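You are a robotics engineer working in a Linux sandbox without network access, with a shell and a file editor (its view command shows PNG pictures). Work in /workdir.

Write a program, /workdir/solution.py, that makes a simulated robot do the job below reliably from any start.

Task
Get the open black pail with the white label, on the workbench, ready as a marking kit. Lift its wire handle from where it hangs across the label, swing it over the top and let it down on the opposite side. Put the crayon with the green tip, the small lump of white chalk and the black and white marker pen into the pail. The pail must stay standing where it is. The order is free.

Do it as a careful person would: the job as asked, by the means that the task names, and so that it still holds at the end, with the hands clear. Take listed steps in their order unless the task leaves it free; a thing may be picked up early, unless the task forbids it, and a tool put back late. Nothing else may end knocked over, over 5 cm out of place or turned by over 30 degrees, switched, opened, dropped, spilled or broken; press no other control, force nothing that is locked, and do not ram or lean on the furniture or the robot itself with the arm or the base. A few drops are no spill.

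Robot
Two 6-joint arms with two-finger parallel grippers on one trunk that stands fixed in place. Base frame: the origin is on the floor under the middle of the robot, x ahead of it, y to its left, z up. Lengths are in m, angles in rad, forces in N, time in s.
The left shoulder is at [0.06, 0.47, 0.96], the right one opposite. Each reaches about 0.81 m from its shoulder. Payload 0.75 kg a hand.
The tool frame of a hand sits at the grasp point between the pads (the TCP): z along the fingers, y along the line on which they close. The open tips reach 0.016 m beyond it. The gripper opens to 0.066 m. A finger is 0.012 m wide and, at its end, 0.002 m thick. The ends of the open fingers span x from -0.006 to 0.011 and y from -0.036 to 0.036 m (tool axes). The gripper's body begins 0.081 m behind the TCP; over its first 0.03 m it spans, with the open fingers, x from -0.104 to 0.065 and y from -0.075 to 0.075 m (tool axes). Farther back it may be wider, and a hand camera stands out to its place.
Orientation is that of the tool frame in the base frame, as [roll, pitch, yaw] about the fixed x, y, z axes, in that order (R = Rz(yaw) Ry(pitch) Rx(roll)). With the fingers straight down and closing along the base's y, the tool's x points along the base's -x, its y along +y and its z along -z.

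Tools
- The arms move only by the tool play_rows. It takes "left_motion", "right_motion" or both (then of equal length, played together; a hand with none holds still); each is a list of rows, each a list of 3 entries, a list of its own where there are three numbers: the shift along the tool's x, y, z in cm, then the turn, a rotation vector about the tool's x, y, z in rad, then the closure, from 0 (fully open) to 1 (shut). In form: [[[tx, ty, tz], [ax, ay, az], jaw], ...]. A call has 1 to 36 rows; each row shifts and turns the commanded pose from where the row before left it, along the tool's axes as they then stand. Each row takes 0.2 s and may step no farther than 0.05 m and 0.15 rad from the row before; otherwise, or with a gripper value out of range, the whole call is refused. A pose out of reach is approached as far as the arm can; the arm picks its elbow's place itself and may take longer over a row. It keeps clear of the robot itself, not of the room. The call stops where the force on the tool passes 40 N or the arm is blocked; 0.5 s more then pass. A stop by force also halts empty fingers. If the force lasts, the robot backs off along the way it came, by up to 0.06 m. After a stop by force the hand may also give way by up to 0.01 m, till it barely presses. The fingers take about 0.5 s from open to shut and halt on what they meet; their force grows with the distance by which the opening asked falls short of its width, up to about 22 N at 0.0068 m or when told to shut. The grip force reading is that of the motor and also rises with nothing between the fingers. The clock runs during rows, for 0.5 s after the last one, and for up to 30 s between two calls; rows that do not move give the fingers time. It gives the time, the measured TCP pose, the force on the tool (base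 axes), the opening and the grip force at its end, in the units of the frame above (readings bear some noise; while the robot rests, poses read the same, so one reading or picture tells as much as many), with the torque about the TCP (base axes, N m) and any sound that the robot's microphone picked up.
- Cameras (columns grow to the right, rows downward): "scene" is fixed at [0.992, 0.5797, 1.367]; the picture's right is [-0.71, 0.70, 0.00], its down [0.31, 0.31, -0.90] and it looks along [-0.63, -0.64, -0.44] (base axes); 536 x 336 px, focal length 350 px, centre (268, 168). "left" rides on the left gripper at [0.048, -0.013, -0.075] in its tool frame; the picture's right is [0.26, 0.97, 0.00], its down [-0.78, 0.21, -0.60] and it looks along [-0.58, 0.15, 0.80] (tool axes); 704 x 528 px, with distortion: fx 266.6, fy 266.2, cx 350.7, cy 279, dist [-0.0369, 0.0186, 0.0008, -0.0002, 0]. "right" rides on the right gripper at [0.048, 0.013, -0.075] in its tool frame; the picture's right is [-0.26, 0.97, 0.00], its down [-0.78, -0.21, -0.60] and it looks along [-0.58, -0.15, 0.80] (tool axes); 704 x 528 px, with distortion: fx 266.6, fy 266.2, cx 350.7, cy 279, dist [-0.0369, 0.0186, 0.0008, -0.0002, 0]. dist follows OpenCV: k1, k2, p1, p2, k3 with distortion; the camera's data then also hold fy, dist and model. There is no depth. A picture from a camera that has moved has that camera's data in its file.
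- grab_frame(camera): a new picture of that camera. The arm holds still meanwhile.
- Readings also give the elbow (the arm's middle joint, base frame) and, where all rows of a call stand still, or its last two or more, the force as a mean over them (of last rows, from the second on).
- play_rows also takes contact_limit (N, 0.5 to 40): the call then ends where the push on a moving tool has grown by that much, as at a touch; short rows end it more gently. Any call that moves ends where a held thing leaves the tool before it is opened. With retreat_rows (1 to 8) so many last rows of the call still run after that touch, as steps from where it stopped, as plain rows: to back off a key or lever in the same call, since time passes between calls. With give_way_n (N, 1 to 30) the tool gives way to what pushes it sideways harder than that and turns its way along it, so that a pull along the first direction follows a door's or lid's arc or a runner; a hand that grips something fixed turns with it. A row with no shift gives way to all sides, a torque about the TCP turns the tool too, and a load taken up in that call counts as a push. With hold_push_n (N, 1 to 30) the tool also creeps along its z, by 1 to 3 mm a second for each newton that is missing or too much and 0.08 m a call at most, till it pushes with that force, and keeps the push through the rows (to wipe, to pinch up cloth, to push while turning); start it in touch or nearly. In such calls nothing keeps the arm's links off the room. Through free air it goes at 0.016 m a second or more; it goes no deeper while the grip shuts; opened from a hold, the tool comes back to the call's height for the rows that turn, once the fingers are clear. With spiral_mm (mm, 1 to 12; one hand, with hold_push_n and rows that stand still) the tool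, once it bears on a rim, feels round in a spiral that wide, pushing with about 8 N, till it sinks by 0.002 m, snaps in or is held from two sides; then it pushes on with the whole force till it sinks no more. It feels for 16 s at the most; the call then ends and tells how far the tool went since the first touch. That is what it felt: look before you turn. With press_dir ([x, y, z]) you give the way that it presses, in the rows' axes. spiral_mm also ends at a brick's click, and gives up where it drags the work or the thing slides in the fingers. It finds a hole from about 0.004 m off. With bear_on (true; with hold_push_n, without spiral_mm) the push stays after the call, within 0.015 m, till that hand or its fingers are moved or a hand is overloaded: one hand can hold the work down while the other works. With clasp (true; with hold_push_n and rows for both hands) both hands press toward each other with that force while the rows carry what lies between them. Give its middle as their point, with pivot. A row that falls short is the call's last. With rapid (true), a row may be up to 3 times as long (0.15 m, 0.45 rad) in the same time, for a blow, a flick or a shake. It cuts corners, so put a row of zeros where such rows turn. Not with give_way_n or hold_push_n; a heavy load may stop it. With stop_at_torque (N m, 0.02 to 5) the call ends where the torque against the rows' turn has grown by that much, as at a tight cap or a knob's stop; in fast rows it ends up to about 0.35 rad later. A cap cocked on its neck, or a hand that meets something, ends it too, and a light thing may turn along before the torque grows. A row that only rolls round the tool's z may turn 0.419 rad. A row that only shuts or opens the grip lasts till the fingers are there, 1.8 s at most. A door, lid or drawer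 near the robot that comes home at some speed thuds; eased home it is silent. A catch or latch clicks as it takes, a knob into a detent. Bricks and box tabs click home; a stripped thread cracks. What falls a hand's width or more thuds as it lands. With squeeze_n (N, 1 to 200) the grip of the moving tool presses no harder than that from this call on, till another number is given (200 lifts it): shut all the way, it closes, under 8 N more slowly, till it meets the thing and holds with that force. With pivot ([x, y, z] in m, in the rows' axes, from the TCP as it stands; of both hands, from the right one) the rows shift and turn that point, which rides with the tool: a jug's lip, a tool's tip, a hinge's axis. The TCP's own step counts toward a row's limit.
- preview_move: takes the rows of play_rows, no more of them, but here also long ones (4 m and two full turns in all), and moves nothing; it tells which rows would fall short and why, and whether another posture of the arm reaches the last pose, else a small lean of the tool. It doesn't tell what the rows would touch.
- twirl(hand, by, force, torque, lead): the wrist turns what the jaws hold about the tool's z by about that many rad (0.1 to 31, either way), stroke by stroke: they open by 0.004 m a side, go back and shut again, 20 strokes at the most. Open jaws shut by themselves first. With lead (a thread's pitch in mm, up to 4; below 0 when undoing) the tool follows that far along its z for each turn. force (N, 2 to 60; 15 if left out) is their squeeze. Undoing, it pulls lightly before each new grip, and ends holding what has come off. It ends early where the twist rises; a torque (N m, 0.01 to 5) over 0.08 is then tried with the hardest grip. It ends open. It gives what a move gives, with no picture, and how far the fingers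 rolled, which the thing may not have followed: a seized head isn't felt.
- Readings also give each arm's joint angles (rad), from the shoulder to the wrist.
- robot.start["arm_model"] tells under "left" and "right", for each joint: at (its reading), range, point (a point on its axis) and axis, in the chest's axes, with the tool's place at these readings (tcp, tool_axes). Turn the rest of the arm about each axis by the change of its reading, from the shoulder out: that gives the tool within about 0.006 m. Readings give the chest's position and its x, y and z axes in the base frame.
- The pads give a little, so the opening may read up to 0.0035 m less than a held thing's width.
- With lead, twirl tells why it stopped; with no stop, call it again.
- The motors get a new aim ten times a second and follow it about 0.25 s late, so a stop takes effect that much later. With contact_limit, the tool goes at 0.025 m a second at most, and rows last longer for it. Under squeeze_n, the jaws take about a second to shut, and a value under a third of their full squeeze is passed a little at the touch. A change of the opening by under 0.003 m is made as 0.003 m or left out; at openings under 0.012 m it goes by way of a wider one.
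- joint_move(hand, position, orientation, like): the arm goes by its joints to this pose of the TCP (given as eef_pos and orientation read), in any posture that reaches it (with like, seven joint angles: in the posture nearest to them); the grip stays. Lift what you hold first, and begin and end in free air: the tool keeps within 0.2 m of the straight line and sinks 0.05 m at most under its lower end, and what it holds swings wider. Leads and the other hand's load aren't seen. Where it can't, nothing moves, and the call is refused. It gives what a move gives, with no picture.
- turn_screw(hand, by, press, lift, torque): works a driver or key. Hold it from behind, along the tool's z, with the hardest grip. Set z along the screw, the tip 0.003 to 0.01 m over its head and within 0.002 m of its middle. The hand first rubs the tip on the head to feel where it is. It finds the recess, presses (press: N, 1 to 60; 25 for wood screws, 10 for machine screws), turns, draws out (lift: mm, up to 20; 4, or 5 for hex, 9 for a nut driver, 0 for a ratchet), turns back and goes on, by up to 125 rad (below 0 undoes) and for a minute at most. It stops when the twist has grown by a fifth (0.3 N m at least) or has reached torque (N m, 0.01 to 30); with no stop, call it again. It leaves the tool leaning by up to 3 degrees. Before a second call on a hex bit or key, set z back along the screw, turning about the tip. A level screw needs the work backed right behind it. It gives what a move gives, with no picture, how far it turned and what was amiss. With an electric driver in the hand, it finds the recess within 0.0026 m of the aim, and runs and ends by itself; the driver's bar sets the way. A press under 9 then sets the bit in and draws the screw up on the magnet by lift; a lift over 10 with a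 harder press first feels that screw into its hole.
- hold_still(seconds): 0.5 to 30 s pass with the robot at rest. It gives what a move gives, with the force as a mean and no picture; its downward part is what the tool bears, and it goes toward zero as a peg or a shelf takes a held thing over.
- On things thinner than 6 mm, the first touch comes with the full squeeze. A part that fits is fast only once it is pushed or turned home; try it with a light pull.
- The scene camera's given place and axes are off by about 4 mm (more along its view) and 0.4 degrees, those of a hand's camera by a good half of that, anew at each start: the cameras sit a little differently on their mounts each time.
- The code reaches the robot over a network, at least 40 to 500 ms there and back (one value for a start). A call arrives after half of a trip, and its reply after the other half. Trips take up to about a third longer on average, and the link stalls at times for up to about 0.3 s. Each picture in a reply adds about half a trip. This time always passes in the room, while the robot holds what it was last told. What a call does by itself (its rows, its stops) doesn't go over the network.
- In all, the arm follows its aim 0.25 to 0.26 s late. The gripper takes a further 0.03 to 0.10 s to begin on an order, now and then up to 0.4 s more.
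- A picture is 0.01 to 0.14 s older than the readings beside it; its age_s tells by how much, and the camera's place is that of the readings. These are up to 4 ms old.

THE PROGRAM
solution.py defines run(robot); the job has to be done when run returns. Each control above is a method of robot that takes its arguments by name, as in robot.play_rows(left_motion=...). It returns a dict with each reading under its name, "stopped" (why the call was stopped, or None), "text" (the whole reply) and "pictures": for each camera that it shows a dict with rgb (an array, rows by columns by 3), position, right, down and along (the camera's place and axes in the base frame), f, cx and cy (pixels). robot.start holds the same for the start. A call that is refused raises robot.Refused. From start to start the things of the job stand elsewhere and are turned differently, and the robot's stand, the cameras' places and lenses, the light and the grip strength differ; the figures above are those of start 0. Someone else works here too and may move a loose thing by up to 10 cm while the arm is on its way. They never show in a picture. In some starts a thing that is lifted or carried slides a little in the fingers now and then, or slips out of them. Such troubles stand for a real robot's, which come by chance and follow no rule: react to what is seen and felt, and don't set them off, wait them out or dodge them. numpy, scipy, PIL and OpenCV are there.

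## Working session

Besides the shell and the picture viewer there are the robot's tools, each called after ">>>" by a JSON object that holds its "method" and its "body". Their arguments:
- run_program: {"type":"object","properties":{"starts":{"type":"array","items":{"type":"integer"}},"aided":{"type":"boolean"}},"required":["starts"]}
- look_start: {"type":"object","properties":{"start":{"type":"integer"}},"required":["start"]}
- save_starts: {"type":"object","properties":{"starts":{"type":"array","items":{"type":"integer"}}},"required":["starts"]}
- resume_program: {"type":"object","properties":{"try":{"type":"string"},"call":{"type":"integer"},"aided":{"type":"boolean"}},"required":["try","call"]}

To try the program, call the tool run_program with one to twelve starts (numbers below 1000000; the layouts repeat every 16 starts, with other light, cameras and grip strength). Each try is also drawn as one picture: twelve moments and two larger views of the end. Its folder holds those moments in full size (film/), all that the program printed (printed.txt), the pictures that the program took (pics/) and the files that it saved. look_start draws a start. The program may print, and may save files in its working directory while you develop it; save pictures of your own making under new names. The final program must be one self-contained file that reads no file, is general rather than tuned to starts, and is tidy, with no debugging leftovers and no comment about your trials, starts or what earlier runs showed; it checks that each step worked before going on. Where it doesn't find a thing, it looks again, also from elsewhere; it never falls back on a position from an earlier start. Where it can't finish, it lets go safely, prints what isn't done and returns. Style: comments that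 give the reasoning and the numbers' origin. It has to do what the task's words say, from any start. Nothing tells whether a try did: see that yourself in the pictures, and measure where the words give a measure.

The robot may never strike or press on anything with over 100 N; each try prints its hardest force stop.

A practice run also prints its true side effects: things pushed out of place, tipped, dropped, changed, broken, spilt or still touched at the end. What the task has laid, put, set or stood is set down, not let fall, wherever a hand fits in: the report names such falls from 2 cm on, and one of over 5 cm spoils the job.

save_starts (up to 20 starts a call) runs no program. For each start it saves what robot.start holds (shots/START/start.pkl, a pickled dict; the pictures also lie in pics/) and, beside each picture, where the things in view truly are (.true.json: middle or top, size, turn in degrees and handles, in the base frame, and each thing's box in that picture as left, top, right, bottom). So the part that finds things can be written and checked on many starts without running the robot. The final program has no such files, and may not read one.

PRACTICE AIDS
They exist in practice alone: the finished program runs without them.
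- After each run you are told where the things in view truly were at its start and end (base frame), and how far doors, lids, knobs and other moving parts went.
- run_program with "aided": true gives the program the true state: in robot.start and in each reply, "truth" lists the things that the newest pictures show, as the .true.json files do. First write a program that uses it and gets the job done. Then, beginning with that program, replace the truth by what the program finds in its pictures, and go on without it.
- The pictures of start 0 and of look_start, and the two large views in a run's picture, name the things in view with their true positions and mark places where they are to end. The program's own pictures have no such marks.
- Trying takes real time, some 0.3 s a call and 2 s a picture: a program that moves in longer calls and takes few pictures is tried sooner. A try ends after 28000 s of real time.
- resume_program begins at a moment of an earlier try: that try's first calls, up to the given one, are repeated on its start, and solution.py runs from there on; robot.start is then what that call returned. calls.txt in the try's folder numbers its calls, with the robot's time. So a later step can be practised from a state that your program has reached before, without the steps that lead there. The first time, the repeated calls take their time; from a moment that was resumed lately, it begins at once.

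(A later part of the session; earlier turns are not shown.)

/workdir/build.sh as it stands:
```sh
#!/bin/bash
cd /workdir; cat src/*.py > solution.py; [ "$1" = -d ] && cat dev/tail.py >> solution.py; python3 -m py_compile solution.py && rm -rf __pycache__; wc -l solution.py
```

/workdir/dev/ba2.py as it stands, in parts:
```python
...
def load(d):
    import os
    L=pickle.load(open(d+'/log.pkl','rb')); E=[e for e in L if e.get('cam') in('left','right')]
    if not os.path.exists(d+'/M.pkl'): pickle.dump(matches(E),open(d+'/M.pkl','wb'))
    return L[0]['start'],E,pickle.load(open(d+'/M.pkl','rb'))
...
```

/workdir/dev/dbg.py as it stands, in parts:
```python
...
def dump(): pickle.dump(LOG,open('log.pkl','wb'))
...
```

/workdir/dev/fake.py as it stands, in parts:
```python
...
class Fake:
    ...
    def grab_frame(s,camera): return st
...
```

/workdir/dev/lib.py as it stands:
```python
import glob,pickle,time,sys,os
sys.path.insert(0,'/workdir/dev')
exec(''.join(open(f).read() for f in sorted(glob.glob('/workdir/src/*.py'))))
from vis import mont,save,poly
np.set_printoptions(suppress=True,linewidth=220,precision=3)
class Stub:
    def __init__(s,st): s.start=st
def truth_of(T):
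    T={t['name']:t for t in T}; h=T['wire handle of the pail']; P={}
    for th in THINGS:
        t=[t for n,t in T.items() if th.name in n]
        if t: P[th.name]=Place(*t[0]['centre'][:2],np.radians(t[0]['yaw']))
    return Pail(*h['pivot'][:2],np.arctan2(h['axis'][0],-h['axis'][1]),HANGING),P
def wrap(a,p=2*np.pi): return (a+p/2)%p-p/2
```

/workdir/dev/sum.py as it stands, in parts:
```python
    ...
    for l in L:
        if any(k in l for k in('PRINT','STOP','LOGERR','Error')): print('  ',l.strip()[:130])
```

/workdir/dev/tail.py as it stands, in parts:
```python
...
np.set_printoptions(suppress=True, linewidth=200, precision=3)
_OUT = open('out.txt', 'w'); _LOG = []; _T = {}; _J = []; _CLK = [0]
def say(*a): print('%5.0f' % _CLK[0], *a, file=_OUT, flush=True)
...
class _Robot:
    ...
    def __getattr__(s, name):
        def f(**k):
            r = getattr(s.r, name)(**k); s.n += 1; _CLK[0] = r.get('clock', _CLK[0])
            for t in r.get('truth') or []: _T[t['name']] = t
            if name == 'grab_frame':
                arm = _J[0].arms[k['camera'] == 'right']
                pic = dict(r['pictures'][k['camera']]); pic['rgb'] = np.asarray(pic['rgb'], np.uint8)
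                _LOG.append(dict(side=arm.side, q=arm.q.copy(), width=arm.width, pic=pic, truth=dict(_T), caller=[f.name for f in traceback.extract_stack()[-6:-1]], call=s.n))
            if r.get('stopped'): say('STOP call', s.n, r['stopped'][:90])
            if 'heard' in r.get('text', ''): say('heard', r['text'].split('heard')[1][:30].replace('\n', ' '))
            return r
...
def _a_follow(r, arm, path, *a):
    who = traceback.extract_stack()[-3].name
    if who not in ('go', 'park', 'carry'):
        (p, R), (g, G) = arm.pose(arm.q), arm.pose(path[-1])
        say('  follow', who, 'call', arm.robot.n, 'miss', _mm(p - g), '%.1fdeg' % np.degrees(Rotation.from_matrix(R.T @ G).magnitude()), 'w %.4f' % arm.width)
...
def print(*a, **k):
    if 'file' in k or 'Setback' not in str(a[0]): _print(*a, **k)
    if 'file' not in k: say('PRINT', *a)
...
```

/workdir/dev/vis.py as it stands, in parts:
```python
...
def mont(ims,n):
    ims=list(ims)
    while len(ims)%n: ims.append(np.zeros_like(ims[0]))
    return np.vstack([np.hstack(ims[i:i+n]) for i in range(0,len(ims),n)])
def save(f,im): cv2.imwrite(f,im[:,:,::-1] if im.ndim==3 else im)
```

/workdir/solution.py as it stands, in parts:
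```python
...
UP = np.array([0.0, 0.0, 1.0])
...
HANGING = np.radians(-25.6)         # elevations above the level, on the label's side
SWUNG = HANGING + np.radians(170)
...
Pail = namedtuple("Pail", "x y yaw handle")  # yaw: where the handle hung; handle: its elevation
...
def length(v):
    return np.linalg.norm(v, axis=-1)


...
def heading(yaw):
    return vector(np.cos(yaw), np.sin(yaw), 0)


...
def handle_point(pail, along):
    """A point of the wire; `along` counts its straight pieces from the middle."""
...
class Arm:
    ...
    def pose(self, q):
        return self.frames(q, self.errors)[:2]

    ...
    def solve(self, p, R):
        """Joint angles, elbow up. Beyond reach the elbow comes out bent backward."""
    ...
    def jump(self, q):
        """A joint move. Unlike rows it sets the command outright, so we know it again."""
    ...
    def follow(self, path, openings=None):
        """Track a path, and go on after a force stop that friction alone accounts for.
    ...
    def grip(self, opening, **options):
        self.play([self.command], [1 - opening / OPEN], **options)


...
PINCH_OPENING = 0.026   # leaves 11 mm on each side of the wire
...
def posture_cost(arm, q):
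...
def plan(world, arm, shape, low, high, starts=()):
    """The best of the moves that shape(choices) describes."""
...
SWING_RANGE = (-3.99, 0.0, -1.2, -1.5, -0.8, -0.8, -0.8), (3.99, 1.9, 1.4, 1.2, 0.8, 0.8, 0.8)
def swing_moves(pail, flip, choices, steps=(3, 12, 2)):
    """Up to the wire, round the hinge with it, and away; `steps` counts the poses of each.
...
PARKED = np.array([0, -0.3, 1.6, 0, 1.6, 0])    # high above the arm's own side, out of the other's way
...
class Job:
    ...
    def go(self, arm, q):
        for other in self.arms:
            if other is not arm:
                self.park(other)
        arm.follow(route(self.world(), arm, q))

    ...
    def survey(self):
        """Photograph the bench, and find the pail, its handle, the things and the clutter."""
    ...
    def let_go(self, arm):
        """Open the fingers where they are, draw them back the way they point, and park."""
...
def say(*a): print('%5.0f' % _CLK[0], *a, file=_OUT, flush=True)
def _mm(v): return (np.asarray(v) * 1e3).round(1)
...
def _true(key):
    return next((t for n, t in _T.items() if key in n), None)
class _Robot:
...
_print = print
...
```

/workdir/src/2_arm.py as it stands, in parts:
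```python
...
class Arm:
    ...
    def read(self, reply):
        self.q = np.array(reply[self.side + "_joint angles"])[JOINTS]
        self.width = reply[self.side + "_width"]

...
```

>>> {"method": "run_program", "body": {"starts": [0,1,4,7,8,9], "aided": true}}

```text
start 0: the program ran to its end; ended at 447 s after 173 calls; force stops 0; side effects: none; picture: runs/018_start0/film.png
truly, at the start (base frame, m): wire handle of the pail middle [0.494, 0.018, 0.919], turned to -0.0 degrees (shut 0.0, open 170.0); marking crayon middle [0.663, -0.221, 0.808], turned 81.0 degrees; primer pail middle [0.522, 0.074, 0.889], turned 90.0 degrees; lump of chalk middle [0.461, -0.313, 0.807], turned -55.0 degrees; marker pen middle [0.478, 0.253, 0.809], turned 131.0 degrees
truly, at the end (base frame, m): wire handle of the pail middle [0.546, 0.121, 0.99], turned to 170.0 degrees (shut 0.0, open 170.0); primer pail middle [0.52, 0.071, 0.889], turned 89.0 degrees; vice jaw middle [0.435, -0.7, 0.87], slid to -0.0 (shut 0.0, open 0.08); vice screw bar middle [0.36, -0.7, 0.846], turned to -0.0 degrees (shut 0.0, open 200.0)
truly, parts that move: wire handle of the pail turns from 0 (shut) to 170 (open) degrees: -0 at the start, -0 to 170 on the way, 170 at the end; vice jaw slides from 0 (shut) to 80 (open) mm: -0 at the start, -0 to -0 on the way, -0 at the end; vice screw bar turns from 0 (shut) to 200 (open) degrees: -0 at the start, -0 to -0 on the way, -0 at the end; left bench drawer slides from 0 (shut) to 330 (open) mm: 0 at the start, 0 to 0 on the way, 0 at the end; right bench drawer slides from 0 (shut) to 330 (open) mm: 0 at the start, 0 to 0 on the way, 0 at the end

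start 1: the program ran to its end; ended at 323 s after 136 calls; force stops 0; side effects: none; picture: runs/018_start1/film.png
truly, at the start (base frame, m): wire handle of the pail middle [0.387, 0.158, 0.919], turned to -0.0 degrees (shut 0.0, open 170.0); marking crayon middle [0.565, -0.264, 0.808], turned 78.0 degrees; primer pail middle [0.444, 0.131, 0.889], turned 1.0 degrees; lump of chalk middle [0.609, -0.062, 0.807], turned -75.0 degrees; marker pen middle [0.56, 0.377, 0.809], turned 110.0 degrees; vice jaw middle [0.385, -0.65, 0.87], slid to -0.0 (shut 0.0, open 0.08); vice screw bar middle [0.31, -0.65, 0.846], turned to -0.0 degrees (shut 0.0, open 200.0)
truly, at the end (base frame, m): wire handle of the pail middle [0.512, 0.096, 0.99], turned to 170.0 degrees (shut 0.0, open 170.0); primer pail middle [0.461, 0.12, 0.889], turned 0.0 degrees; marker pen middle [0.452, 0.119, 0.813], turned 92.0 degrees; vice jaw middle [0.385, -0.65, 0.87], slid to -0.0 (shut 0.0, open 0.08); vice screw bar middle [0.31, -0.65, 0.846], turned to -0.0 degrees (shut 0.0, open 200.0)
truly, parts that move: wire handle of the pail turns from 0 (shut) to 170 (open) degrees: -0 at the start, -0 to 170 on the way, 170 at the end; vice jaw slides from 0 (shut) to 80 (open) mm: -0 at the start, -0 to -0 on the way, -0 at the end; vice screw bar turns from 0 (shut) to 200 (open) degrees: -0 at the start, -0 to -0 on the way, -0 at the end; left bench drawer slides from 0 (shut) to 330 (open) mm: 0 at the start, 0 to 0 on the way, 0 at the end; right bench drawer slides from 0 (shut) to 330 (open) mm: 0 at the start, 0 to 0 on the way, 0 at the end

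start 4: the program ran to its end; ended at 337 s after 133 calls; force stops 0; side effects: none; picture: runs/018_start4/film.png
truly, at the start (base frame, m): wire handle of the pail middle [0.5, 0.038, 0.919], turned to -0.0 degrees (shut 0.0, open 170.0); marking crayon middle [0.498, -0.152, 0.808], turned -39.0 degrees; primer pail middle [0.441, 0.06, 0.889], turned -174.0 degrees; lump of chalk middle [0.365, -0.259, 0.807], turned 170.0 degrees; marker pen middle [0.505, 0.382, 0.809], turned -164.0 degrees; vice jaw middle [0.335, -0.65, 0.87], slid to -0.0 (shut 0.0, open 0.08); vice screw bar middle [0.26, -0.65, 0.846], turned to -0.0 degrees (shut 0.0, open 200.0)
truly, at the end (base frame, m): wire handle of the pail middle [0.389, 0.083, 0.99], turned to 170.0 degrees (shut 0.0, open 170.0); primer pail middle [0.441, 0.061, 0.889], turned -176.0 degrees; vice jaw middle [0.335, -0.65, 0.87], slid to -0.0 (shut 0.0, open 0.08); vice screw bar middle [0.26, -0.65, 0.846], turned to -0.0 degrees (shut 0.0, open 200.0); M8 nut middle [0.622, 0.547, 0.857], turned -7.0 degrees; M8 nut middle [0.626, 0.367, 0.857], turned 8.0 degrees; M8 nut middle [0.639, 0.399, 0.826], turned 8.0 degrees; M8 nut middle [0.644, 0.574, 0.826], turned -7.0 degrees; M8 nut middle [0.626, 0.676, 0.857], turned 9.0 degrees
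truly, parts that move: wire handle of the pail turns from 0 (shut) to 170 (open) degrees: -0 at the start, -0 to 170 on the way, 170 at the end; vice jaw slides from 0 (shut) to 80 (open) mm: -0 at the start, -0 to -0 on the way, -0 at the end; vice screw bar turns from 0 (shut) to 200 (open) degrees: -0 at the start, -0 to -0 on the way, -0 at the end; left bench drawer slides from 0 (shut) to 330 (open) mm: 0 at the start, 0 to 0 on the way, 0 at the end; right bench drawer slides from 0 (shut) to 330 (open) mm: 0 at the start, 0 to 0 on the way, 0 at the end

start 7: the program ran to its end; ended at 365 s after 133 calls; force stops 0; side effects: none; picture: runs/018_start7/film.png
truly, at the start (base frame, m): wire handle of the pail middle [0.475, 0.054, 0.919], turned to -0.0 degrees (shut 0.0, open 170.0); marking crayon middle [0.446, -0.265, 0.808], turned -99.0 degrees; primer pail middle [0.446, -0.002, 0.889], turned -91.0 degrees; lump of chalk middle [0.506, -0.173, 0.807], turned 5.0 degrees; marker pen middle [0.548, 0.428, 0.809], turned 115.0 degrees
truly, at the end (base frame, m): wire handle of the pail middle [0.422, -0.054, 0.99], turned to 170.0 degrees (shut 0.0, open 170.0); primer pail middle [0.447, -0.004, 0.889], turned -90.0 degrees; vice jaw middle [0.335, -0.65, 0.87], slid to -0.0 (shut 0.0, open 0.08)
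truly, parts that move: wire handle of the pail turns from 0 (shut) to 170 (open) degrees: -0 at the start, -0 to 170 on the way, 170 at the end; vice jaw slides from 0 (shut) to 80 (open) mm: -0 at the start, -0 to -0 on the way, -0 at the end; vice screw bar turns from 0 (shut) to 200 (open) degrees: -0 at the start, -0 to -0 on the way, -0 at the end; left bench drawer slides from 0 (shut) to 330 (open) mm: 0 at the start, 0 to 0 on the way, 0 at the end; right bench drawer slides from 0 (shut) to 330 (open) mm: 0 at the start, 0 to 0 on the way, 0 at the end

start 8: the program ran to its end; ended at 335 s after 132 calls; force stops 0; side effects: none; picture: runs/018_start8/film.png
truly, at the start (base frame, m): wire handle of the pail middle [0.401, 0.085, 0.919], turned to -0.0 degrees (shut 0.0, open 170.0); marking crayon middle [0.456, -0.265, 0.808], turned -151.0 degrees; primer pail middle [0.433, 0.139, 0.889], turned 86.0 degrees; lump of chalk middle [0.392, -0.021, 0.807], turned 50.0 degrees; marker pen middle [0.503, 0.372, 0.809], turned 157.0 degrees; vice jaw middle [0.335, -0.65, 0.87], slid to -0.0 (shut 0.0, open 0.08); vice screw bar middle [0.26, -0.65, 0.846], turned to -0.0 degrees (shut 0.0, open 200.0)
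truly, at the end (base frame, m): wire handle of the pail middle [0.462, 0.188, 0.99], turned to 170.0 degrees (shut 0.0, open 170.0); primer pail middle [0.433, 0.14, 0.889], turned 86.0 degrees; marker pen middle [0.436, 0.136, 0.822], turned -152.0 degrees; vice jaw middle [0.335, -0.65, 0.87], slid to -0.0 (shut 0.0, open 0.08); vice screw bar middle [0.26, -0.65, 0.846], turned to -0.0 degrees (shut 0.0, open 200.0)
truly, parts that move: wire handle of the pail turns from 0 (shut) to 170 (open) degrees: -0 at the start, -0 to 170 on the way, 170 at the end; vice jaw slides from 0 (shut) to 80 (open) mm: -0 at the start, -0 to -0 on the way, -0 at the end; vice screw bar turns from 0 (shut) to 200 (open) degrees: -0 at the start, -0 to -0 on the way, -0 at the end; left bench drawer slides from 0 (shut) to 330 (open) mm: 0 at the start, 0 to 0 on the way, 0 at the end; right bench drawer slides from 0 (shut) to 330 (open) mm: 0 at the start, 0 to 0 on the way, 0 at the end

start 9: the program ran to its end; ended at 354 s after 135 calls; force stops 0; side effects: none; picture: runs/018_start9/film.png
truly, at the start (base frame, m): wire handle of the pail middle [0.531, 0.016, 0.919], turned to -0.0 degrees (shut 0.0, open 170.0); marking crayon middle [0.56, -0.292, 0.808], turned 121.0 degrees; primer pail middle [0.501, -0.039, 0.889], turned -92.0 degrees; lump of chalk middle [0.496, -0.17, 0.807], turned -17.0 degrees; marker pen middle [0.539, 0.149, 0.809], turned -91.0 degrees
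truly, at the end (base frame, m): wire handle of the pail middle [0.475, -0.09, 0.99], turned to 170.0 degrees (shut 0.0, open 170.0); primer pail middle [0.503, -0.041, 0.889], turned -92.0 degrees; vice jaw middle [0.385, -0.7, 0.87], slid to -0.0 (shut 0.0, open 0.08); vice screw bar middle [0.31, -0.7, 0.846], turned to -0.0 degrees (shut 0.0, open 200.0)
truly, parts that move: wire handle of the pail turns from 0 (shut) to 170 (open) degrees: -0 at the start, -0 to 170 on the way, 170 at the end; vice jaw slides from 0 (shut) to 80 (open) mm: -0 at the start, -0 to -0 on the way, -0 at the end; vice screw bar turns from 0 (shut) to 200 (open) degrees: -0 at the start, -0 to -0 on the way, -0 at the end; left bench drawer slides from 0 (shut) to 330 (open) mm: 0 at the start, 0 to 0 on the way, 0 at the end; right bench drawer slides from 0 (shut) to 330 (open) mm: 0 at the start, 0 to 0 on the way, 0 at the end
```

```bash
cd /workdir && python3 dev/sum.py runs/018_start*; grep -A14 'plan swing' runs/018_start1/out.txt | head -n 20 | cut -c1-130
```

```text
== 018_start0 446 real 606 s
  rim 0.60 one 0.34 0.37 0.23 | wire 10/-26:0.40 10/-26:0.39 10/144:0.22 10/-26:0.40 10/144:0.14 11/-26:0.46 11/144:0.14 1/-26:0.44 10/-26:0.06 10/144:0.47 | inpail 0.92 0.78 0.98
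  things low [0.56, 0.61, 0.61, 0.86] false [0.56, 0.56] grips 0.0224 0.0196 0.0006 0.0161 0.0032 | plans drr7.5 grr5.4 grr6.3 drr6.0 drl6.5 drl6.4 swl5.6 swl5.5
   174 PRINT Setback: the marker pen is not between the fingers.
== 018_start1 323 real 446 s
  rim 0.51 one 0.34 0.20 0.28 | wire 10/-26:0.47 10/-26:0.47 10/144:0.07 11/-26:0.52 11/144:0.07 1/-26:0.45 10/-26:0.07 10/144:0.51 | inpail 0.94 0.92 0.97
  things low [0.61, 0.61, 0.62, 0.88] false [0.56, 0.67] grips 0.0210 0.0174 0.0162 0.0036 | plans grr4.8 grr6.1 drr6.5 drr7.4 drl6.2 swl4.2 swl5.0 swr10.0 swr11.2
  miss [('let_go', '-1.4  2.5 11.6')]
   253 STOP call 105 stopped in row 28 (left hand): the held thing left the tool; the commanded pose is now the
   253 PRINT Setback: the left arm stopped in row 28 (left hand): the held thing left the tool; the commanded pose is now the measure
== 018_start4 337 real 474 s
  rim 0.57 one 0.30 0.33 0.28 | wire 10/-26:0.42 10/-26:0.39 10/144:0.19 11/-26:0.40 11/144:0.19 1/-26:0.27 10/-26:-0.02 10/144:0.56 | inpail 0.96 0.87 0.97
  things low [0.61, 0.61, 0.86, 0.87] false [0.56, 0.61] grips 0.0230 0.0173 0.0161 0.0017 | plans drr6.3 grl36.0 drr6.2 drl6.2 swl26.7 swl25.8 swr7.0 swr7.2
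== 018_start7 365 real 496 s
  rim 0.61 one 0.28 0.34 0.26 | wire 10/-26:0.42 10/-26:0.38 10/144:0.11 11/-26:0.42 11/144:0.11 1/-26:0.33 10/-26:0.05 10/144:0.50 | inpail 0.97 0.84 0.99
  things low [0.61, 0.61, 0.84, 0.87] false [0.54, 0.55] grips 0.0228 0.0175 0.0160 0.0034 | plans drr4.6 drr4.5 drl6.3 swl5.7
== 018_start8 335 real 461 s
  rim 0.52 one 0.32 0.35 0.27 | wire 10/-26:0.37 10/-26:0.43 10/144:0.13 11/-26:0.48 11/144:0.13 1/-26:0.39 10/-26:0.06 10/144:0.46 | inpail 0.99 0.86 0.99
  things low [0.62, 0.62, 0.85, 0.88] false [0.57, 0.58] grips 0.0227 0.0175 0.0161 0.0035 | plans drr7.1 drr7.2 drl6.5
== 018_start9 354 real 485 s
  rim 0.53 one 0.31 0.30 0.33 | wire 10/-26:0.37 10/-26:0.35 10/144:0.15 11/-26:0.40 11/144:0.14 1/-26:0.36 10/-26:0.01 10/144:0.44 | inpail 0.95 0.91 0.98
  things low [0.61, 0.61, 0.86, 0.89] false [0.5, 0.54] grips 0.0222 0.0174 0.0162 0.0035 | plans drr4.6 drr5.7 drl7.4 swl6.6 swl6.6
  219 plan swing l 4.2 [0.86 1.48 0.23 0.5  0.52 0.29 0.21]
  219 plan swing l 5.0 [-0.75  0.46  0.68  0.45  0.03  0.02  0.02]
  219 plan swing r 10.0 [1.62 1.52 0.86 0.23 0.3  0.36 0.55]
  219 plan swing r 11.2 [ 2.77  1.51  0.78 -0.61 -0.16 -0.02  0.13]
  238 rim n=11 0.51 vs truth [-1.5  6.6] vs last [ 0.9 -1.5]
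  238 wire n=11 el=-26 0.52 [-1.8  0.1] dyaw 1.8 now -0.0
  238 wire n=11 el=144 0.07 [ 2. -2.] dyaw -23.0 now -0.0
  238 wire n=1 el=-26 0.45 [-0.1 -2. ] dyaw 1.5 now -0.0
  243   follow swing call 102 miss [-0.2  1.  -0.7] 0.5deg w 0.0260
  244   follow swing call 103 miss [-0.9  0.9 -2.4] 0.2deg w 0.0260
  246   grip 0.0036
  253 STOP call 105 stopped in row 28 (left hand): the held thing left the tool; the commanded pose is now the
  253 PRINT Setback: the left arm stopped in row 28 (left hand): the held thing left the tool; the commanded pose is now the measu
  256   follow let_go call 107 miss [-1.4  2.5 11.6] 1.2deg w 0.0200
  317 rim n=10 0.58 vs truth [-0.2  7.2] vs last [ 20.1 -10.5]
  317 wire n=10 el=-26 0.07 [-1.2  1.4] dyaw -11.4 now 170.0
  317 wire n=10 el=144 0.51 [ 2.  -0.6] dyaw -2.3 now 170.0
  317 thing chalk [(0.54, [233.0, -145.0]), (0.5, [242.0, 281.0]), (0.5, [235.0, 76.0])] dyaw -6
```

```bash
cd /workdir && cat > dev/exp_swing.py <<'E'

def _truth(J):
    r = J.robot.r.grab_frame(camera='scene'); T = {t['name']: t for t in r['truth']}
    for n, t in T.items(): _T[n] = t
    h = _true('wire handle'); return np.array(_true('primer pail')['centre']), np.arctan2(h['axis'][0], -h['axis'][1]), h['now']
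def _exp(J):
    for a in J.arms: a.jump(PARKED)
    J.survey(); c0, y0, _ = _truth(J); P0 = J.pail
    world = J.world(handle=False)
    swing, flip = min(((plan(world, arm, partial(swing_moves, J.pail, flip), *SWING_RANGE), flip) for arm in J.arms for flip in (0, 1)), key=lambda o: o[0].cost)
    arm = swing.arm; first = True
    for squeeze, dz, dx, fork in EXPS:
      for rev in (0, 1):
        c, y, now = _truth(J)
        if (now > 90) != rev: continue
        J.pail = Pail(P0.x + c[0] - c0[0], P0.y + c[1] - c0[1], P0.yaw + y - y0, SWUNG if rev else HANGING)
        m = swing_moves(J.pail, flip, swing.choice[None], steps=(6, 35, 4))
        path = arm.solve(m.p + dz * 1e-3 * UP + dx * 1e-3 * heading(J.pail.yaw), m.R)[0]
        way_in, arc, way_out = (path[40:][::-1], path[6:40][::-1], path[:6][::-1]) if rev else (path[:7], path[7:41], path[41:])
        log = []
        def note():
            c1, y1, n1 = _truth(J); log.append('%.0f:%.0f/%.1f' % (n1, -(c1 - c) @ heading(y) * 1e3, arm.width * 1e3) + ('^%.0f' % ((c1[2] - .889) * 1e3) if c1[2] > .8895 else '')); return c1, y1
        try:
            arm.grip(PINCH_OPENING)
            if length(arm.q - way_in[0]) > .3: J.go(arm, way_in[0])
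            arm.follow(way_in); arm.follow(arc[:1]); arm.grip(0, squeeze_n=squeeze); note()
            a, b = (6, 16) if rev else (17, 26)
            arm.follow(arc[1:a]); note()
            if fork: arm.grip(fork)
            arm.follow(arc[a:(a + b) // 2]); note(); arm.follow(arc[(a + b) // 2:b]); note()
            if fork: arm.grip(0, squeeze_n=squeeze)
            arm.follow(arc[b:-2]); note()
            arm.follow(arc[-2:], np.array([0.016, PINCH_OPENING])); arm.follow(way_out)
        except Setback as e:
            log.append('LOST'); J.let_go(arm)
        c1, y1 = note()
        say('EXP', 'rev' if rev else 'fwd', (squeeze, dz, dx, fork), *log, 'total %.0f mm %.0f deg' % (length(c1 - c) * 1e3, np.degrees(y1 - y)))
EXPS = [(4, 0, 0, 0), (1, 0, 0, 0), (4, 0, 0, .009), (4, -4, 0, 0), (1, -4, 0, 0), (4, -4, 0, .009), (1, 4, 0, 0), (4, 4, 0, .009), (4, 4, 0, 0)]
def run(robot):
    for t in robot.start.get('truth') or []: _T[t['name']] = t
    _J.append(Job(_Robot(robot)))
    try: _exp(_J[0])
    except BaseException: say(traceback.format_exc()); _print('CRASH')
E
./build.sh -d; cp solution.py dev/good_018.py; cat dev/exp_swing.py >> solution.py; python3 -m py_compile solution.py
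```

```text
1321 solution.py
```

>>> {"method": "run_program", "body": {"starts": [1,15,7], "aided": true}}

```text
start 1: the program ran to its end; ended at 314 s after 234 calls; force stops 0; side effects: none; picture: runs/019_start1/film.png
truly, at the start (base frame, m): wire handle of the pail middle [0.387, 0.158, 0.919], turned to -0.0 degrees (shut 0.0, open 170.0); marking crayon middle [0.565, -0.264, 0.808], turned 78.0 degrees; primer pail middle [0.444, 0.131, 0.889], turned 1.0 degrees; lump of chalk middle [0.609, -0.062, 0.807], turned -75.0 degrees; marker pen middle [0.56, 0.377, 0.809], turned 110.0 degrees; vice jaw middle [0.385, -0.65, 0.87], slid to -0.0 (shut 0.0, open 0.08); vice screw bar middle [0.31, -0.65, 0.846], turned to -0.0 degrees (shut 0.0, open 200.0)
truly, at the end (base frame, m): wire handle of the pail middle [0.379, 0.194, 0.919], turned to -0.0 degrees (shut 0.0, open 170.0); marking crayon middle [0.565, -0.264, 0.808], turned 78.0 degrees; primer pail middle [0.421, 0.148, 0.889], turned -21.0 degrees; lump of chalk middle [0.609, -0.062, 0.807], turned -75.0 degrees; marker pen middle [0.56, 0.377, 0.809], turned 110.0 degrees; M8 nut middle [0.676, -0.037, 0.857], turned 4.0 degrees; vice jaw middle [0.385, -0.65, 0.87], slid to -0.0 (shut 0.0, open 0.08); M8 nut middle [0.692, -0.007, 0.826], turned 4.0 degrees; vice screw bar middle [0.31, -0.65, 0.846], turned to -0.0 degrees (shut 0.0, open 200.0); short strap of the nutless bracket middle [0.743, 0.171, 0.826], turned -6.0 degrees; nutless bracket middle [0.751, 0.174, 0.832], turned -6.0 degrees; short strap of the bolted bracket middle [0.741, -0.031, 0.826], turned 4.0 degrees; long strap of the bolted bracket middle [0.747, -0.023, 0.832], turned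 4.0 degrees; long strap of the nutless bracket middle [0.75, 0.178, 0.832], turned -6.0 degrees; bolted bracket middle [0.749, -0.026, 0.832], turned 4.0 degrees; M8 nut middle [0.787, 0.0, 0.826], turned 4.0 degrees
truly, parts that move: wire handle of the pail turns from 0 (shut) to 170 (open) degrees: -0 at the start, -0 to 170 on the way, -0 at the end; vice jaw slides from 0 (shut) to 80 (open) mm: -0 at the start, -0 to -0 on the way, -0 at the end; vice screw bar turns from 0 (shut) to 200 (open) degrees: -0 at the start, -0 to -0 on the way, -0 at the end; left bench drawer slides from 0 (shut) to 330 (open) mm: 0 at the start, 0 to 0 on the way, 0 at the end; right bench drawer slides from 0 (shut) to 330 (open) mm: 0 at the start, 0 to 0 on the way, 0 at the end

start 15: the program ran to its end; ended at 384 s after 217 calls; force stops 0; side effects: primer pail was pushed out of place; picture: runs/019_start15/film.png
truly, at the start (base frame, m): wire handle of the pail middle [0.47, 0.1, 0.919], turned to -0.0 degrees (shut 0.0, open 170.0); marking crayon middle [0.554, -0.215, 0.808], turned -168.0 degrees; primer pail middle [0.528, 0.076, 0.889], turned 4.0 degrees; lump of chalk middle [0.5, -0.319, 0.807], turned 57.0 degrees; marker pen middle [0.558, 0.2, 0.809], turned -171.0 degrees
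truly, at the end (base frame, m): wire handle of the pail middle [0.571, 0.161, 0.99], turned to 170.0 degrees (shut 0.0, open 170.0); marking crayon middle [0.554, -0.215, 0.808], turned -168.0 degrees; primer pail middle [0.531, 0.2, 0.889], turned -17.0 degrees; lump of chalk middle [0.5, -0.319, 0.807], turned 57.0 degrees; marker pen middle [0.596, 0.097, 0.808], turned -148.0 degrees; left bench drawer middle [0.533, 0.38, 0.686], slid to 0.0 (shut 0.0, open 0.33); long strap of the three-nut bracket middle [0.746, 0.337, 0.832], turned 8.0 degrees; three-nut bracket middle [0.748, 0.334, 0.832], turned 8.0 degrees; vice jaw middle [0.385, -0.7, 0.87], slid to -0.0 (shut 0.0, open 0.08); short strap of the bolted bracket middle [0.738, 0.491, 0.826], turned -7.0 degrees; vice screw bar middle [0.31, -0.7, 0.846], turned to -0.0 degrees (shut 0.0, open 200.0); long strap of the nutless bracket middle [0.75, 0.128, 0.832], turned -6.0 degrees; short strap of the nutless bracket middle [0.743, 0.121, 0.826], turned -6.0 degrees; bolted bracket middle [0.747, 0.494, 0.832], turned -7.0 degrees; nutless bracket middle [0.751, 0.124, 0.832], turned -6.0 degrees; long strap of the bolted bracket middle [0.745, 0.498, 0.832], turned -7.0 degrees
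truly, parts that move: wire handle of the pail turns from 0 (shut) to 170 (open) degrees: -0 at the start, -0 to 170 on the way, 170 at the end; vice jaw slides from 0 (shut) to 80 (open) mm: -0 at the start, -0 to -0 on the way, -0 at the end; vice screw bar turns from 0 (shut) to 200 (open) degrees: -0 at the start, -0 to -0 on the way, -0 at the end; left bench drawer slides from 0 (shut) to 330 (open) mm: 0 at the start, 0 to 0 on the way, 0 at the end; right bench drawer slides from 0 (shut) to 330 (open) mm: 0 at the start, 0 to 0 on the way, 0 at the end

start 7: the program ran to its end; ended at 410 s after 255 calls; force stops 0; side effects: primer pail was pushed out of place; picture: runs/019_start7/film.png
truly, at the start (base frame, m): wire handle of the pail middle [0.475, 0.054, 0.919], turned to -0.0 degrees (shut 0.0, open 170.0); marking crayon middle [0.446, -0.265, 0.808], turned -99.0 degrees; primer pail middle [0.446, -0.002, 0.889], turned -91.0 degrees; lump of chalk middle [0.506, -0.173, 0.807], turned 5.0 degrees; marker pen middle [0.548, 0.428, 0.809], turned 115.0 degrees
truly, at the end (base frame, m): wire handle of the pail middle [0.495, 0.098, 0.99], turned to 170.0 degrees (shut 0.0, open 170.0); marking crayon middle [0.446, -0.265, 0.808], turned -99.0 degrees; primer pail middle [0.458, 0.141, 0.889], turned -23.0 degrees; lump of chalk middle [0.506, -0.173, 0.807], turned 5.0 degrees; marker pen middle [0.548, 0.428, 0.809], turned 115.0 degrees; vice jaw middle [0.335, -0.65, 0.87], slid to -0.0 (shut 0.0, open 0.08); vice screw bar middle [0.26, -0.65, 0.846], turned to -0.0 degrees (shut 0.0, open 200.0); M8 nut middle [0.626, -0.037, 0.857], turned 4.0 degrees; short strap of the nutless bracket middle [0.693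, 0.171, 0.826], turned -6.0 degrees; M8 nut middle [0.642, -0.007, 0.826], turned 4.0 degrees; nutless bracket middle [0.701, 0.174, 0.832], turned -6.0 degrees; long strap of the nutless bracket middle [0.7, 0.178, 0.832], turned -6.0 degrees; long strap of the bolted bracket middle [0.697, -0.023, 0.832], turned 4.0 degrees; short strap of the bolted bracket middle [0.691, -0.031, 0.826], turned 4.0 degrees; bolted bracket middle [0.699, -0.026, 0.832], turned 4.0 degrees; M8 nut middle [0.737, 0.0, 0.826], turned 4.0 degrees
truly, parts that move: wire handle of the pail turns from 0 (shut) to 170 (open) degrees: -0 at the start, -0 to 170 on the way, 170 at the end; vice jaw slides from 0 (shut) to 80 (open) mm: -0 at the start, -0 to -0 on the way, -0 at the end; vice screw bar turns from 0 (shut) to 200 (open) degrees: -0 at the start, -0 to -0 on the way, -0 at the end; left bench drawer slides from 0 (shut) to 330 (open) mm: 0 at the start, 0 to 0 on the way, 0 at the end; right bench drawer slides from 0 (shut) to 330 (open) mm: 0 at the start, 0 to 0 on the way, 0 at the end
```

```bash
cd /workdir && for s in 1 15 7; do echo == $s; grep -e 'plan swing' runs/019_start$s/out.txt | sort -k5 -n | head -n 1; grep -e EXP -e Error runs/019_start$s/out.txt | cut -c11-140; done
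```

```text
== 1
   53 plan swing l 5.0 [ 0.57  0.46  0.9   0.48 -0.03 -0.03 -0.  ]
fwd (4, 0, 0, 0) -0:3/0.0 -0:3/0.0 -0:3/0.0 -0:3/0.0 -0:3/0.0 -0:3/25.6 total 3 mm 0 deg
fwd (1, 0, 0, 0) 0:1/3.6 75:19/3.6 93:24/4.0 LOST -0:-4/20.0 total 7 mm -25 deg
fwd (4, 0, 0, 0.009) 0:-4/3.6 77:16/3.6 94:16/9.0 116:16/9.0 155:-2/0.0 170:-2/25.6 total 2 mm 2 deg
rev (4, 0, 0, 0.009) 170:-6/3.6 146:-10/3.6 170:-9/9.0 170:-9/9.0 170:-9/0.0 170:-9/25.8 total 9 mm 1 deg
rev (4, -4, 0, 0) 170:-8/3.6 149:-16/3.6 129:-28/3.6 LOST -0:-31/20.0 total 31 mm 2 deg
fwd (1, -4, 0, 0) 0:-5/3.6 76:14/3.6 LOST -0:17/20.4 total 17 mm -1 deg
fwd (4, -4, 0, 0.009) 0:-4/3.6 77:13/3.6 94:13/9.2 118:13/9.2 154:1/0.0 170:1/26.0 total 1 mm 1 deg
rev (4, -4, 0, 0.009) 170:-10/2.8 146:-14/3.6 124:-20/9.0 93:-20/9.0 14:-6/0.0 -0:-6/25.6 total 6 mm -2 deg
fwd (1, 4, 0, 0) -0:0/0.0 -0:0/0.0 -0:0/0.0 -0:0/0.0 -0:0/0.0 -0:0/25.6 total 0 mm 0 deg
fwd (4, 4, 0, 0.009) -0:0/0.0 -0:0/0.0 -0:0/10.0 -0:0/10.0 -0:0/0.0 -0:0/25.6 total 0 mm 0 deg
fwd (4, 4, 0, 0) -0:1/0.0 -0:1/0.0 -0:1/0.0 -0:1/0.0 -0:1/0.0 -0:1/25.8 total 1 mm 0 deg
== 15
   64 plan swing l 5.0 [-0.93  0.46  0.54  0.98  0.01 -0.02 -0.03]
fwd (4, 0, 0, 0) -0:2/0.0 -0:2/0.0 -0:2/0.0 -0:2/0.0 -0:2/0.0 -0:2/25.5 total 2 mm 1 deg
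fwd (1, 0, 0, 0) 0:-1/3.0 76:20/3.7 96:24/3.7 LOST 170:-56/20.0^9 total 140 mm 4 deg
rev (1, 0, 0, 0) 170:15/0.0^8 170:15/0.0^8 170:15/0.0^8 170:15/0.0^8 170:15/0.0^8 170:15/25.9^8 total 16 mm -1 deg
rev (4, 0, 0, 0.009) 170:9/0.0 170:9/0.0 170:9/8.1 170:9/8.1 170:9/0.0 170:9/26.3 total 17 mm -26 deg
rev (4, -4, 0, 0) 170:5/0.0 170:5/0.0 170:5/0.0 170:5/0.0 170:5/0.0 170:5/25.9 total 5 mm 0 deg
rev (1, -4, 0, 0) 170:0/3.7 148:-8/3.7 LOST 170:-8/20.7 total 9 mm 0 deg
rev (4, -4, 0, 0.009) 169:-4/3.3 151:-16/3.7 170:-16/9.2 170:-16/9.2 170:-16/0.0 170:-9/26.3 total 10 mm 1 deg
rev (1, 4, 0, 0) 170:0/0.0 170:0/0.0 170:0/0.0 170:0/0.0 170:0/0.0 170:0/25.5 total 0 mm 0 deg
rev (4, 4, 0, 0.009) 170:0/0.0 170:0/0.0 170:0/10.0 170:0/10.0 170:0/0.0 170:0/26.3 total 0 mm 0 deg
rev (4, 4, 0, 0) 170:0/0.0 170:0/0.0 170:0/0.0 170:0/0.0 170:0/0.0 170:0/25.5 total 0 mm 0 deg
== 7
   62 plan swing l 2.6 [-0.62  1.45  1.33  1.01  0.18  0.2   0.23]
fwd (4, 0, 0, 0) 7:0/1.5 83:-1/1.1 104:-0/1.1 127:3/1.1 159:-4/1.1 170:-4/25.5 total 4 mm 3 deg
rev (4, 0, 0, 0) 169:1/3.4 146:-1/3.4 120:-0/3.4 94:0/3.4 LOST -0:14/20.1 total 16 mm 1 deg
fwd (1, 0, 0, 0) 1:0/1.9 82:0/2.3 102:0/1.9 127:1/1.5 161:-9/0.0 170:-9/26.2 total 9 mm 1 deg
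rev (1, 0, 0, 0) 170:2/0.0 170:2/0.0 170:2/0.0 170:2/0.0 170:2/0.0 170:2/26.2 total 2 mm 1 deg
rev (4, 0, 0, 0.009) 170:2/0.0 170:2/0.0 170:2/8.0 170:2/8.0 170:2/0.0 170:2/26.6 total 2 mm 1 deg
rev (4, -4, 0, 0) 170:1/0.0 170:1/0.0 170:1/0.0 170:1/0.0 170:1/0.0 170:1/25.8 total 1 mm 0 deg
rev (1, -4, 0, 0) 170:-3/3.8 147:-5/3.8 121:-6/3.8 LOST -0:-145/20.1 total 145 mm 50 deg
fwd (4, -4, 0, 0.009) -0:0/3.4 73:21/3.8 91:21/9.5 105:21/9.5 153:-11/0.0 170:-11/25.8 total 16 mm 12 deg
rev (4, -4, 0, 0.009) 169:-3/3.4 146:-6/3.8 170:-6/9.1 170:-6/9.1 170:-6/0.0 170:-6/25.8 total 6 mm 0 deg
rev (1, 4, 0, 0) 170:1/0.0 170:1/0.0 170:1/0.0 170:1/0.0 170:1/0.0 170:1/25.8 total 1 mm 0 deg
rev (4, 4, 0, 0.009) 170:0/0.0 170:0/0.0 170:0/8.0 170:0/8.0 170:0/0.0 170:0/25.8 total 0 mm 0 deg
rev (4, 4, 0, 0) 170:0/0.0 170:0/0.0 170:0/0.0 170:0/0.0 170:0/0.0 170:0/25.8 total 0 mm 0 deg
```

```bash
cd /workdir
cat > dev/exp_depth.py <<'E'

def _truth(J):
    r = J.robot.r.grab_frame(camera='scene'); T = {t['name']: t for t in r['truth']}
    for n, t in T.items(): _T[n] = t
    h = _true('wire handle'); return np.array(_true('primer pail')['centre']), np.arctan2(h['axis'][0], -h['axis'][1]), h['now']
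def _exp(J):
    global PINCH_DEPTH
    for a in J.arms: a.jump(PARKED)
    J.survey(); c0, y0, _ = _truth(J); P0 = J.pail; arm = J.arms[0]
    for tilt, depths in ((1.5, (0, 4, 8, 12, 16, 20, 24)), (.46, (0, 4, 8, 12, 16, 20, 24, 28, 32, 36))):
        ch = np.array([[.5, tilt, .9, .5, 0, 0, 0]]); PINCH_DEPTH = .013
        flip = min((0, 1), key=lambda f: posture_cost(arm, arm.solve(*swing_moves(J.pail, f, ch)[:2])[:, :4])[0])
        for d in depths:
            c, y, now = _truth(J); J.pail = Pail(P0.x + c[0] - c0[0], P0.y + c[1] - c0[1], P0.yaw + y - y0, HANGING)
            PINCH_DEPTH = d / 1000; m = swing_moves(J.pail, flip, ch, steps=(6, 35, 4)); path = arm.solve(m.p, m.R)[0][:7]
            arm.grip(.02)
            if d == 0: J.go(arm, path[0])
            arm.follow(path); arm.grip(0, squeeze_n=4); w = arm.width
            p, R = arm.pose(arm.q); loc = (handle_point(J.pail, .5) - p) @ R; c1, y1, n1 = _truth(J)
            J.robot.grab_frame(camera='left')
            say('EXP tilt', tilt, 'd', d, 'w %.1f' % (w * 1e3), 'wire in tool', _mm(loc), 'pail moved', _mm(c1 - c), n1)
            arm.grip(.02); arm.follow(path[::-1])
def run(robot):
    for t in robot.start.get('truth') or []: _T[t['name']] = t
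    _J.append(Job(_Robot(robot)))
    try: _exp(_J[0])
    except BaseException: say(traceback.format_exc()); _print('CRASH')
    pickle.dump(dict(start={k: v for k, v in robot.start.items() if k != 'pictures'}, looks=_LOG), open('log.pkl', 'wb'))
E
./build.sh -d; cat dev/exp_depth.py >> solution.py; python3 -m py_compile solution.py
```

```text
1321 solution.py
```

>>> {"method": "run_program", "body": {"starts": [1], "aided": true}}

```text
start 1: the program ran to its end; ended at 208 s after 165 calls; force stops 0; side effects: none; picture: runs/020_start1/film.png
truly, at the start (base frame, m): wire handle of the pail middle [0.387, 0.158, 0.919], turned to -0.0 degrees (shut 0.0, open 170.0); marking crayon middle [0.565, -0.264, 0.808], turned 78.0 degrees; primer pail middle [0.444, 0.131, 0.889], turned 1.0 degrees; lump of chalk middle [0.609, -0.062, 0.807], turned -75.0 degrees; marker pen middle [0.56, 0.377, 0.809], turned 110.0 degrees; vice jaw middle [0.385, -0.65, 0.87], slid to -0.0 (shut 0.0, open 0.08); vice screw bar middle [0.31, -0.65, 0.846], turned to -0.0 degrees (shut 0.0, open 200.0)
truly, at the end (base frame, m): wire handle of the pail middle [0.388, 0.158, 0.919], turned to -0.0 degrees (shut 0.0, open 170.0); marking crayon middle [0.565, -0.264, 0.808], turned 78.0 degrees; primer pail middle [0.445, 0.131, 0.889], turned 1.0 degrees; lump of chalk middle [0.609, -0.062, 0.807], turned -75.0 degrees; marker pen middle [0.56, 0.377, 0.809], turned 110.0 degrees; vice jaw middle [0.385, -0.65, 0.87], slid to -0.0 (shut 0.0, open 0.08); vice screw bar middle [0.31, -0.65, 0.846], turned to -0.0 degrees (shut 0.0, open 200.0); left bench drawer middle [0.533, 0.43, 0.686], slid to 0.0 (shut 0.0, open 0.33)
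truly, parts that move: wire handle of the pail turns from 0 (shut) to 170 (open) degrees: -0 at the start, -0 to 1.1 on the way, -0 at the end; vice jaw slides from 0 (shut) to 80 (open) mm: -0 at the start, -0 to -0 on the way, -0 at the end; vice screw bar turns from 0 (shut) to 200 (open) degrees: -0 at the start, -0 to -0 on the way, -0 at the end; left bench drawer slides from 0 (shut) to 330 (open) mm: 0 at the start, 0 to 0 on the way, 0 at the end; right bench drawer slides from 0 (shut) to 330 (open) mm: 0 at the start, 0 to 0 on the way, 0 at the end
```

```bash
cd /workdir && grep -e EXP -e Error runs/020_start1/out.txt | cut -c11-140; python3 - <<'E'
exec(open('/workdir/dev/lib.py').read())
L=pickle.load(open('runs/020_start1/log.pkl','rb'))['looks'][10:]
save('m.png',mont([l['pic']['rgb'][150:370,240:460] for l in L],7))
E
```

```text
tilt 1.5 d 0 w 0.0 wire in tool [ 0.  -2.9 16.9] pail moved [1. 0. 0.] -0.0
tilt 1.5 d 4 w 3.6 wire in tool [ 1.6 -1.1 12.2] pail moved [0. 0. 0.] 1.0
tilt 1.5 d 8 w 3.6 wire in tool [ 1.5 -1.1  7.9] pail moved [0. 0. 0.] 1.1
tilt 1.5 d 12 w 0.0 wire in tool [ 1.6 -1.2 77.5] pail moved [0. 0. 0.] -0.0
tilt 1.5 d 16 w 0.0 wire in tool [ 1.3  0.1 79.2] pail moved [0. 0. 0.] -0.0
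tilt 1.5 d 20 w 0.0 wire in tool [ 2.4 -1.3 79.6] pail moved [0. 0. 0.] -0.0
tilt 1.5 d 24 w 0.0 wire in tool [ 2.2  0.4 97.8] pail moved [0. 0. 0.] -0.0
tilt 0.46 d 0 w 0.0 wire in tool [-2.  54.8 41.3] pail moved [0. 0. 0.] -0.0
tilt 0.46 d 4 w 0.0 wire in tool [-0.9 53.7 35.6] pail moved [0. 0. 0.] -0.0
tilt 0.46 d 8 w 0.0 wire in tool [-0.3 52.  29.7] pail moved [0. 0. 0.] -0.0
tilt 0.46 d 12 w 0.0 wire in tool [-0.2 51.4 24.6] pail moved [0. 0. 0.] -0.0
tilt 0.46 d 16 w 0.0 wire in tool [-0.5 43.1 21.4] pail moved [0. 0. 0.] -0.0
tilt 0.46 d 20 w 0.0 wire in tool [ 0.7 38.8 16.9] pail moved [0. 0. 0.] -0.0
tilt 0.46 d 24 w 0.0 wire in tool [ 0.5 36.6 12.9] pail moved [0. 0. 0.] -0.0
tilt 0.46 d 28 w 0.0 wire in tool [-0.6 34.3  7.4] pail moved [0. 0. 0.] -0.0
tilt 0.46 d 32 w 0.0 wire in tool [-0.7 30.5  3. ] pail moved [0. 0. 0.] -0.0
tilt 0.46 d 36 w 0.0 wire in tool [-2.1 29.2 -3.9] pail moved [0. 0. 0.] -0.0
```

View /workdir/m.png

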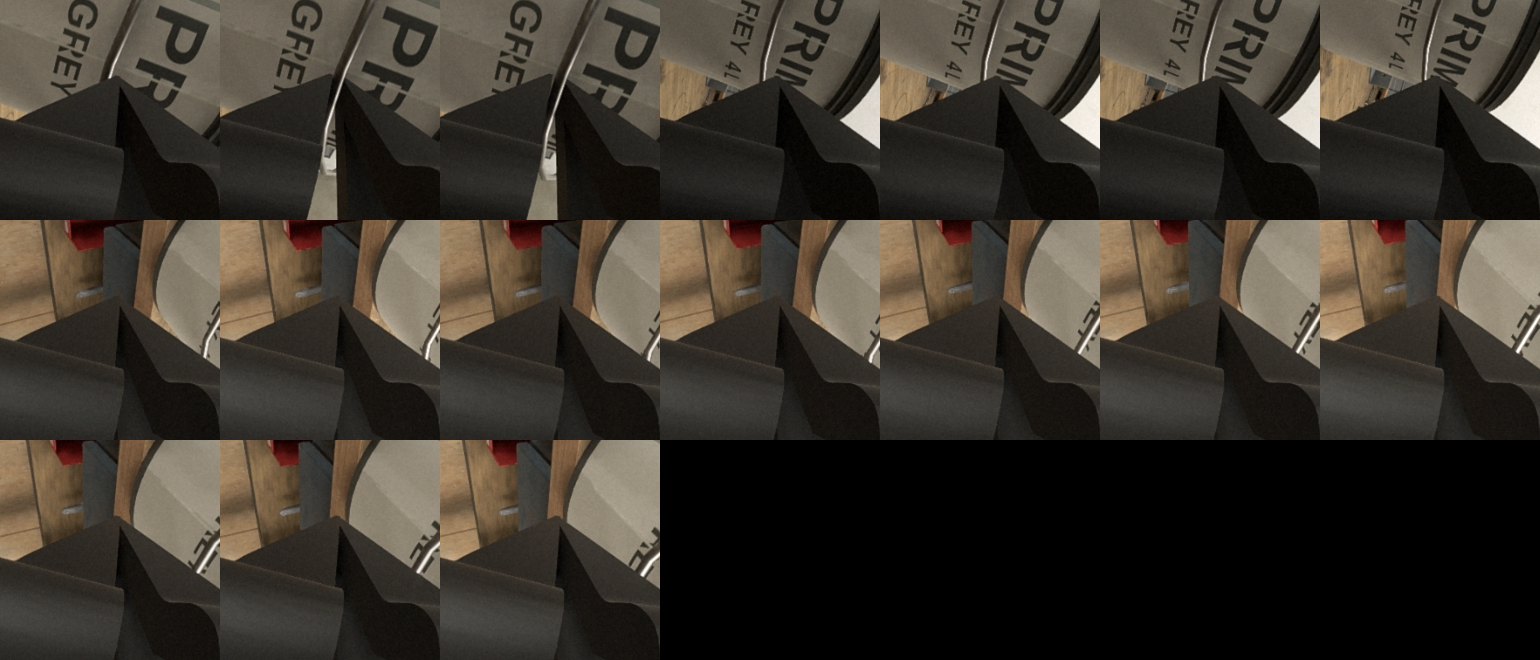

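```bash
cd /workdir && sed -n 8,24p runs/020_start1/out.txt | cut -c1-150; python3 - <<'E'
exec(open('/workdir/dev/lib.py').read())
L=pickle.load(open('runs/020_start1/log.pkl','rb'))['looks'][10:]
for l in L[:9]: print(l['call'],l['q'])
E
sed -n 50,62p runs/020_start1/calls.txt | cut -c1-200
```

```text
   70   grip 0.0000
   70 EXP tilt 1.5 d 0 w 0.0 wire in tool [ 0.  -2.9 16.9] pail moved [1. 0. 0.] -0.0
   73   follow _exp call 33 miss [0.9 4.3 3. ] 0.5deg w 0.0200
   76   follow _exp call 35 miss [-0.7  1.7  3.3] 0.5deg w 0.0200
   78   grip 0.0036
   78 EXP tilt 1.5 d 4 w 3.6 wire in tool [ 1.6 -1.1 12.2] pail moved [0. 0. 0.] 1.0
   81   follow _exp call 39 miss [0.8 3.3 2.3] 0.1deg w 0.0196
   84   follow _exp call 41 miss [-0.6  0.3  3. ] 0.5deg w 0.0196
   86   grip 0.0036
   86 EXP tilt 1.5 d 8 w 3.6 wire in tool [ 1.5 -1.1  7.9] pail moved [0. 0. 0.] 1.1
   89   follow _exp call 45 miss [-0.8  3.1  0.5] 0.5deg w 0.0196
   90   follow _exp call 47 miss [-71.   22.1   7.3] 0.3deg w 0.0196
   92   grip 0.0000
   92 EXP tilt 1.5 d 12 w 0.0 wire in tool [ 1.6 -1.2 77.5] pail moved [0. 0. 0.] -0.0
   94   follow _exp call 51 miss [-4.6  1.7  0.6] 0.2deg w 0.0200
   96   follow _exp call 53 miss [-75.7  22.4   6.2] 0.2deg w 0.0200
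   97   grip 0.0000
31 [ 1.264  0.421  2.484 -2.079  1.354  1.454]
37 [ 1.25   0.433  2.466 -2.089  1.347  1.447]
43 [ 1.237  0.436  2.456 -2.098  1.34   1.438]
49 [ 1.496  0.384  2.574 -1.852  1.421  1.478]
55 [ 1.504  0.386  2.574 -1.841  1.421  1.475]
61 [ 1.506  0.386  2.574 -1.843  1.426  1.48 ]
67 [ 1.585  0.375  2.594 -1.765  1.436  1.473]
74 [ 1.066 -0.086  2.279 -0.454  0.625 -0.391]
80 [ 1.061 -0.065  2.274 -0.464  0.609 -0.379]
50 85.6 s grab_frame
51 86.6 s play_rows
52 88.7 s play_rows
53 88.8 s grab_frame
54 89.5 s play_rows
55 90.5 s play_rows
56 92.0 s play_rows
57 92.1 s grab_frame
58 92.2 s grab_frame
59 93.2 s play_rows
60 93.9 s play_rows
61 94.0 s grab_frame
62 94.8 s play_rows
```

```bash
cd /workdir && python3 - <<'E'
s=open('dev/tail.py').read()
s=s.replace("            if r.get('stopped'):","            _LAST[:] = [r.get('text', '')]\n            if r.get('stopped'):")
s=s.replace("_CLK = [0]","_CLK = [0]; _LAST = ['']")
s=s.replace("""    if who not in ('go', 'park', 'carry'):
""","""    if length(arm.pose(arm.q)[0] - arm.pose(path[-1])[0]) > .02: say('FARMISS', who, arm.q, path[-1], repr(_LAST[0][:700]))
    if who not in ('go', 'park', 'carry'):
""")
open('dev/tail.py','w').write(s)
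s=open('dev/sum.py').read().replace("'LOGERR'","'LOGERR','FARMISS'"); open('dev/sum.py','w').write(s)
E
./build.sh -d; cat dev/exp_depth.py >> solution.py; python3 -m py_compile solution.py
```

```text
1323 solution.py
```

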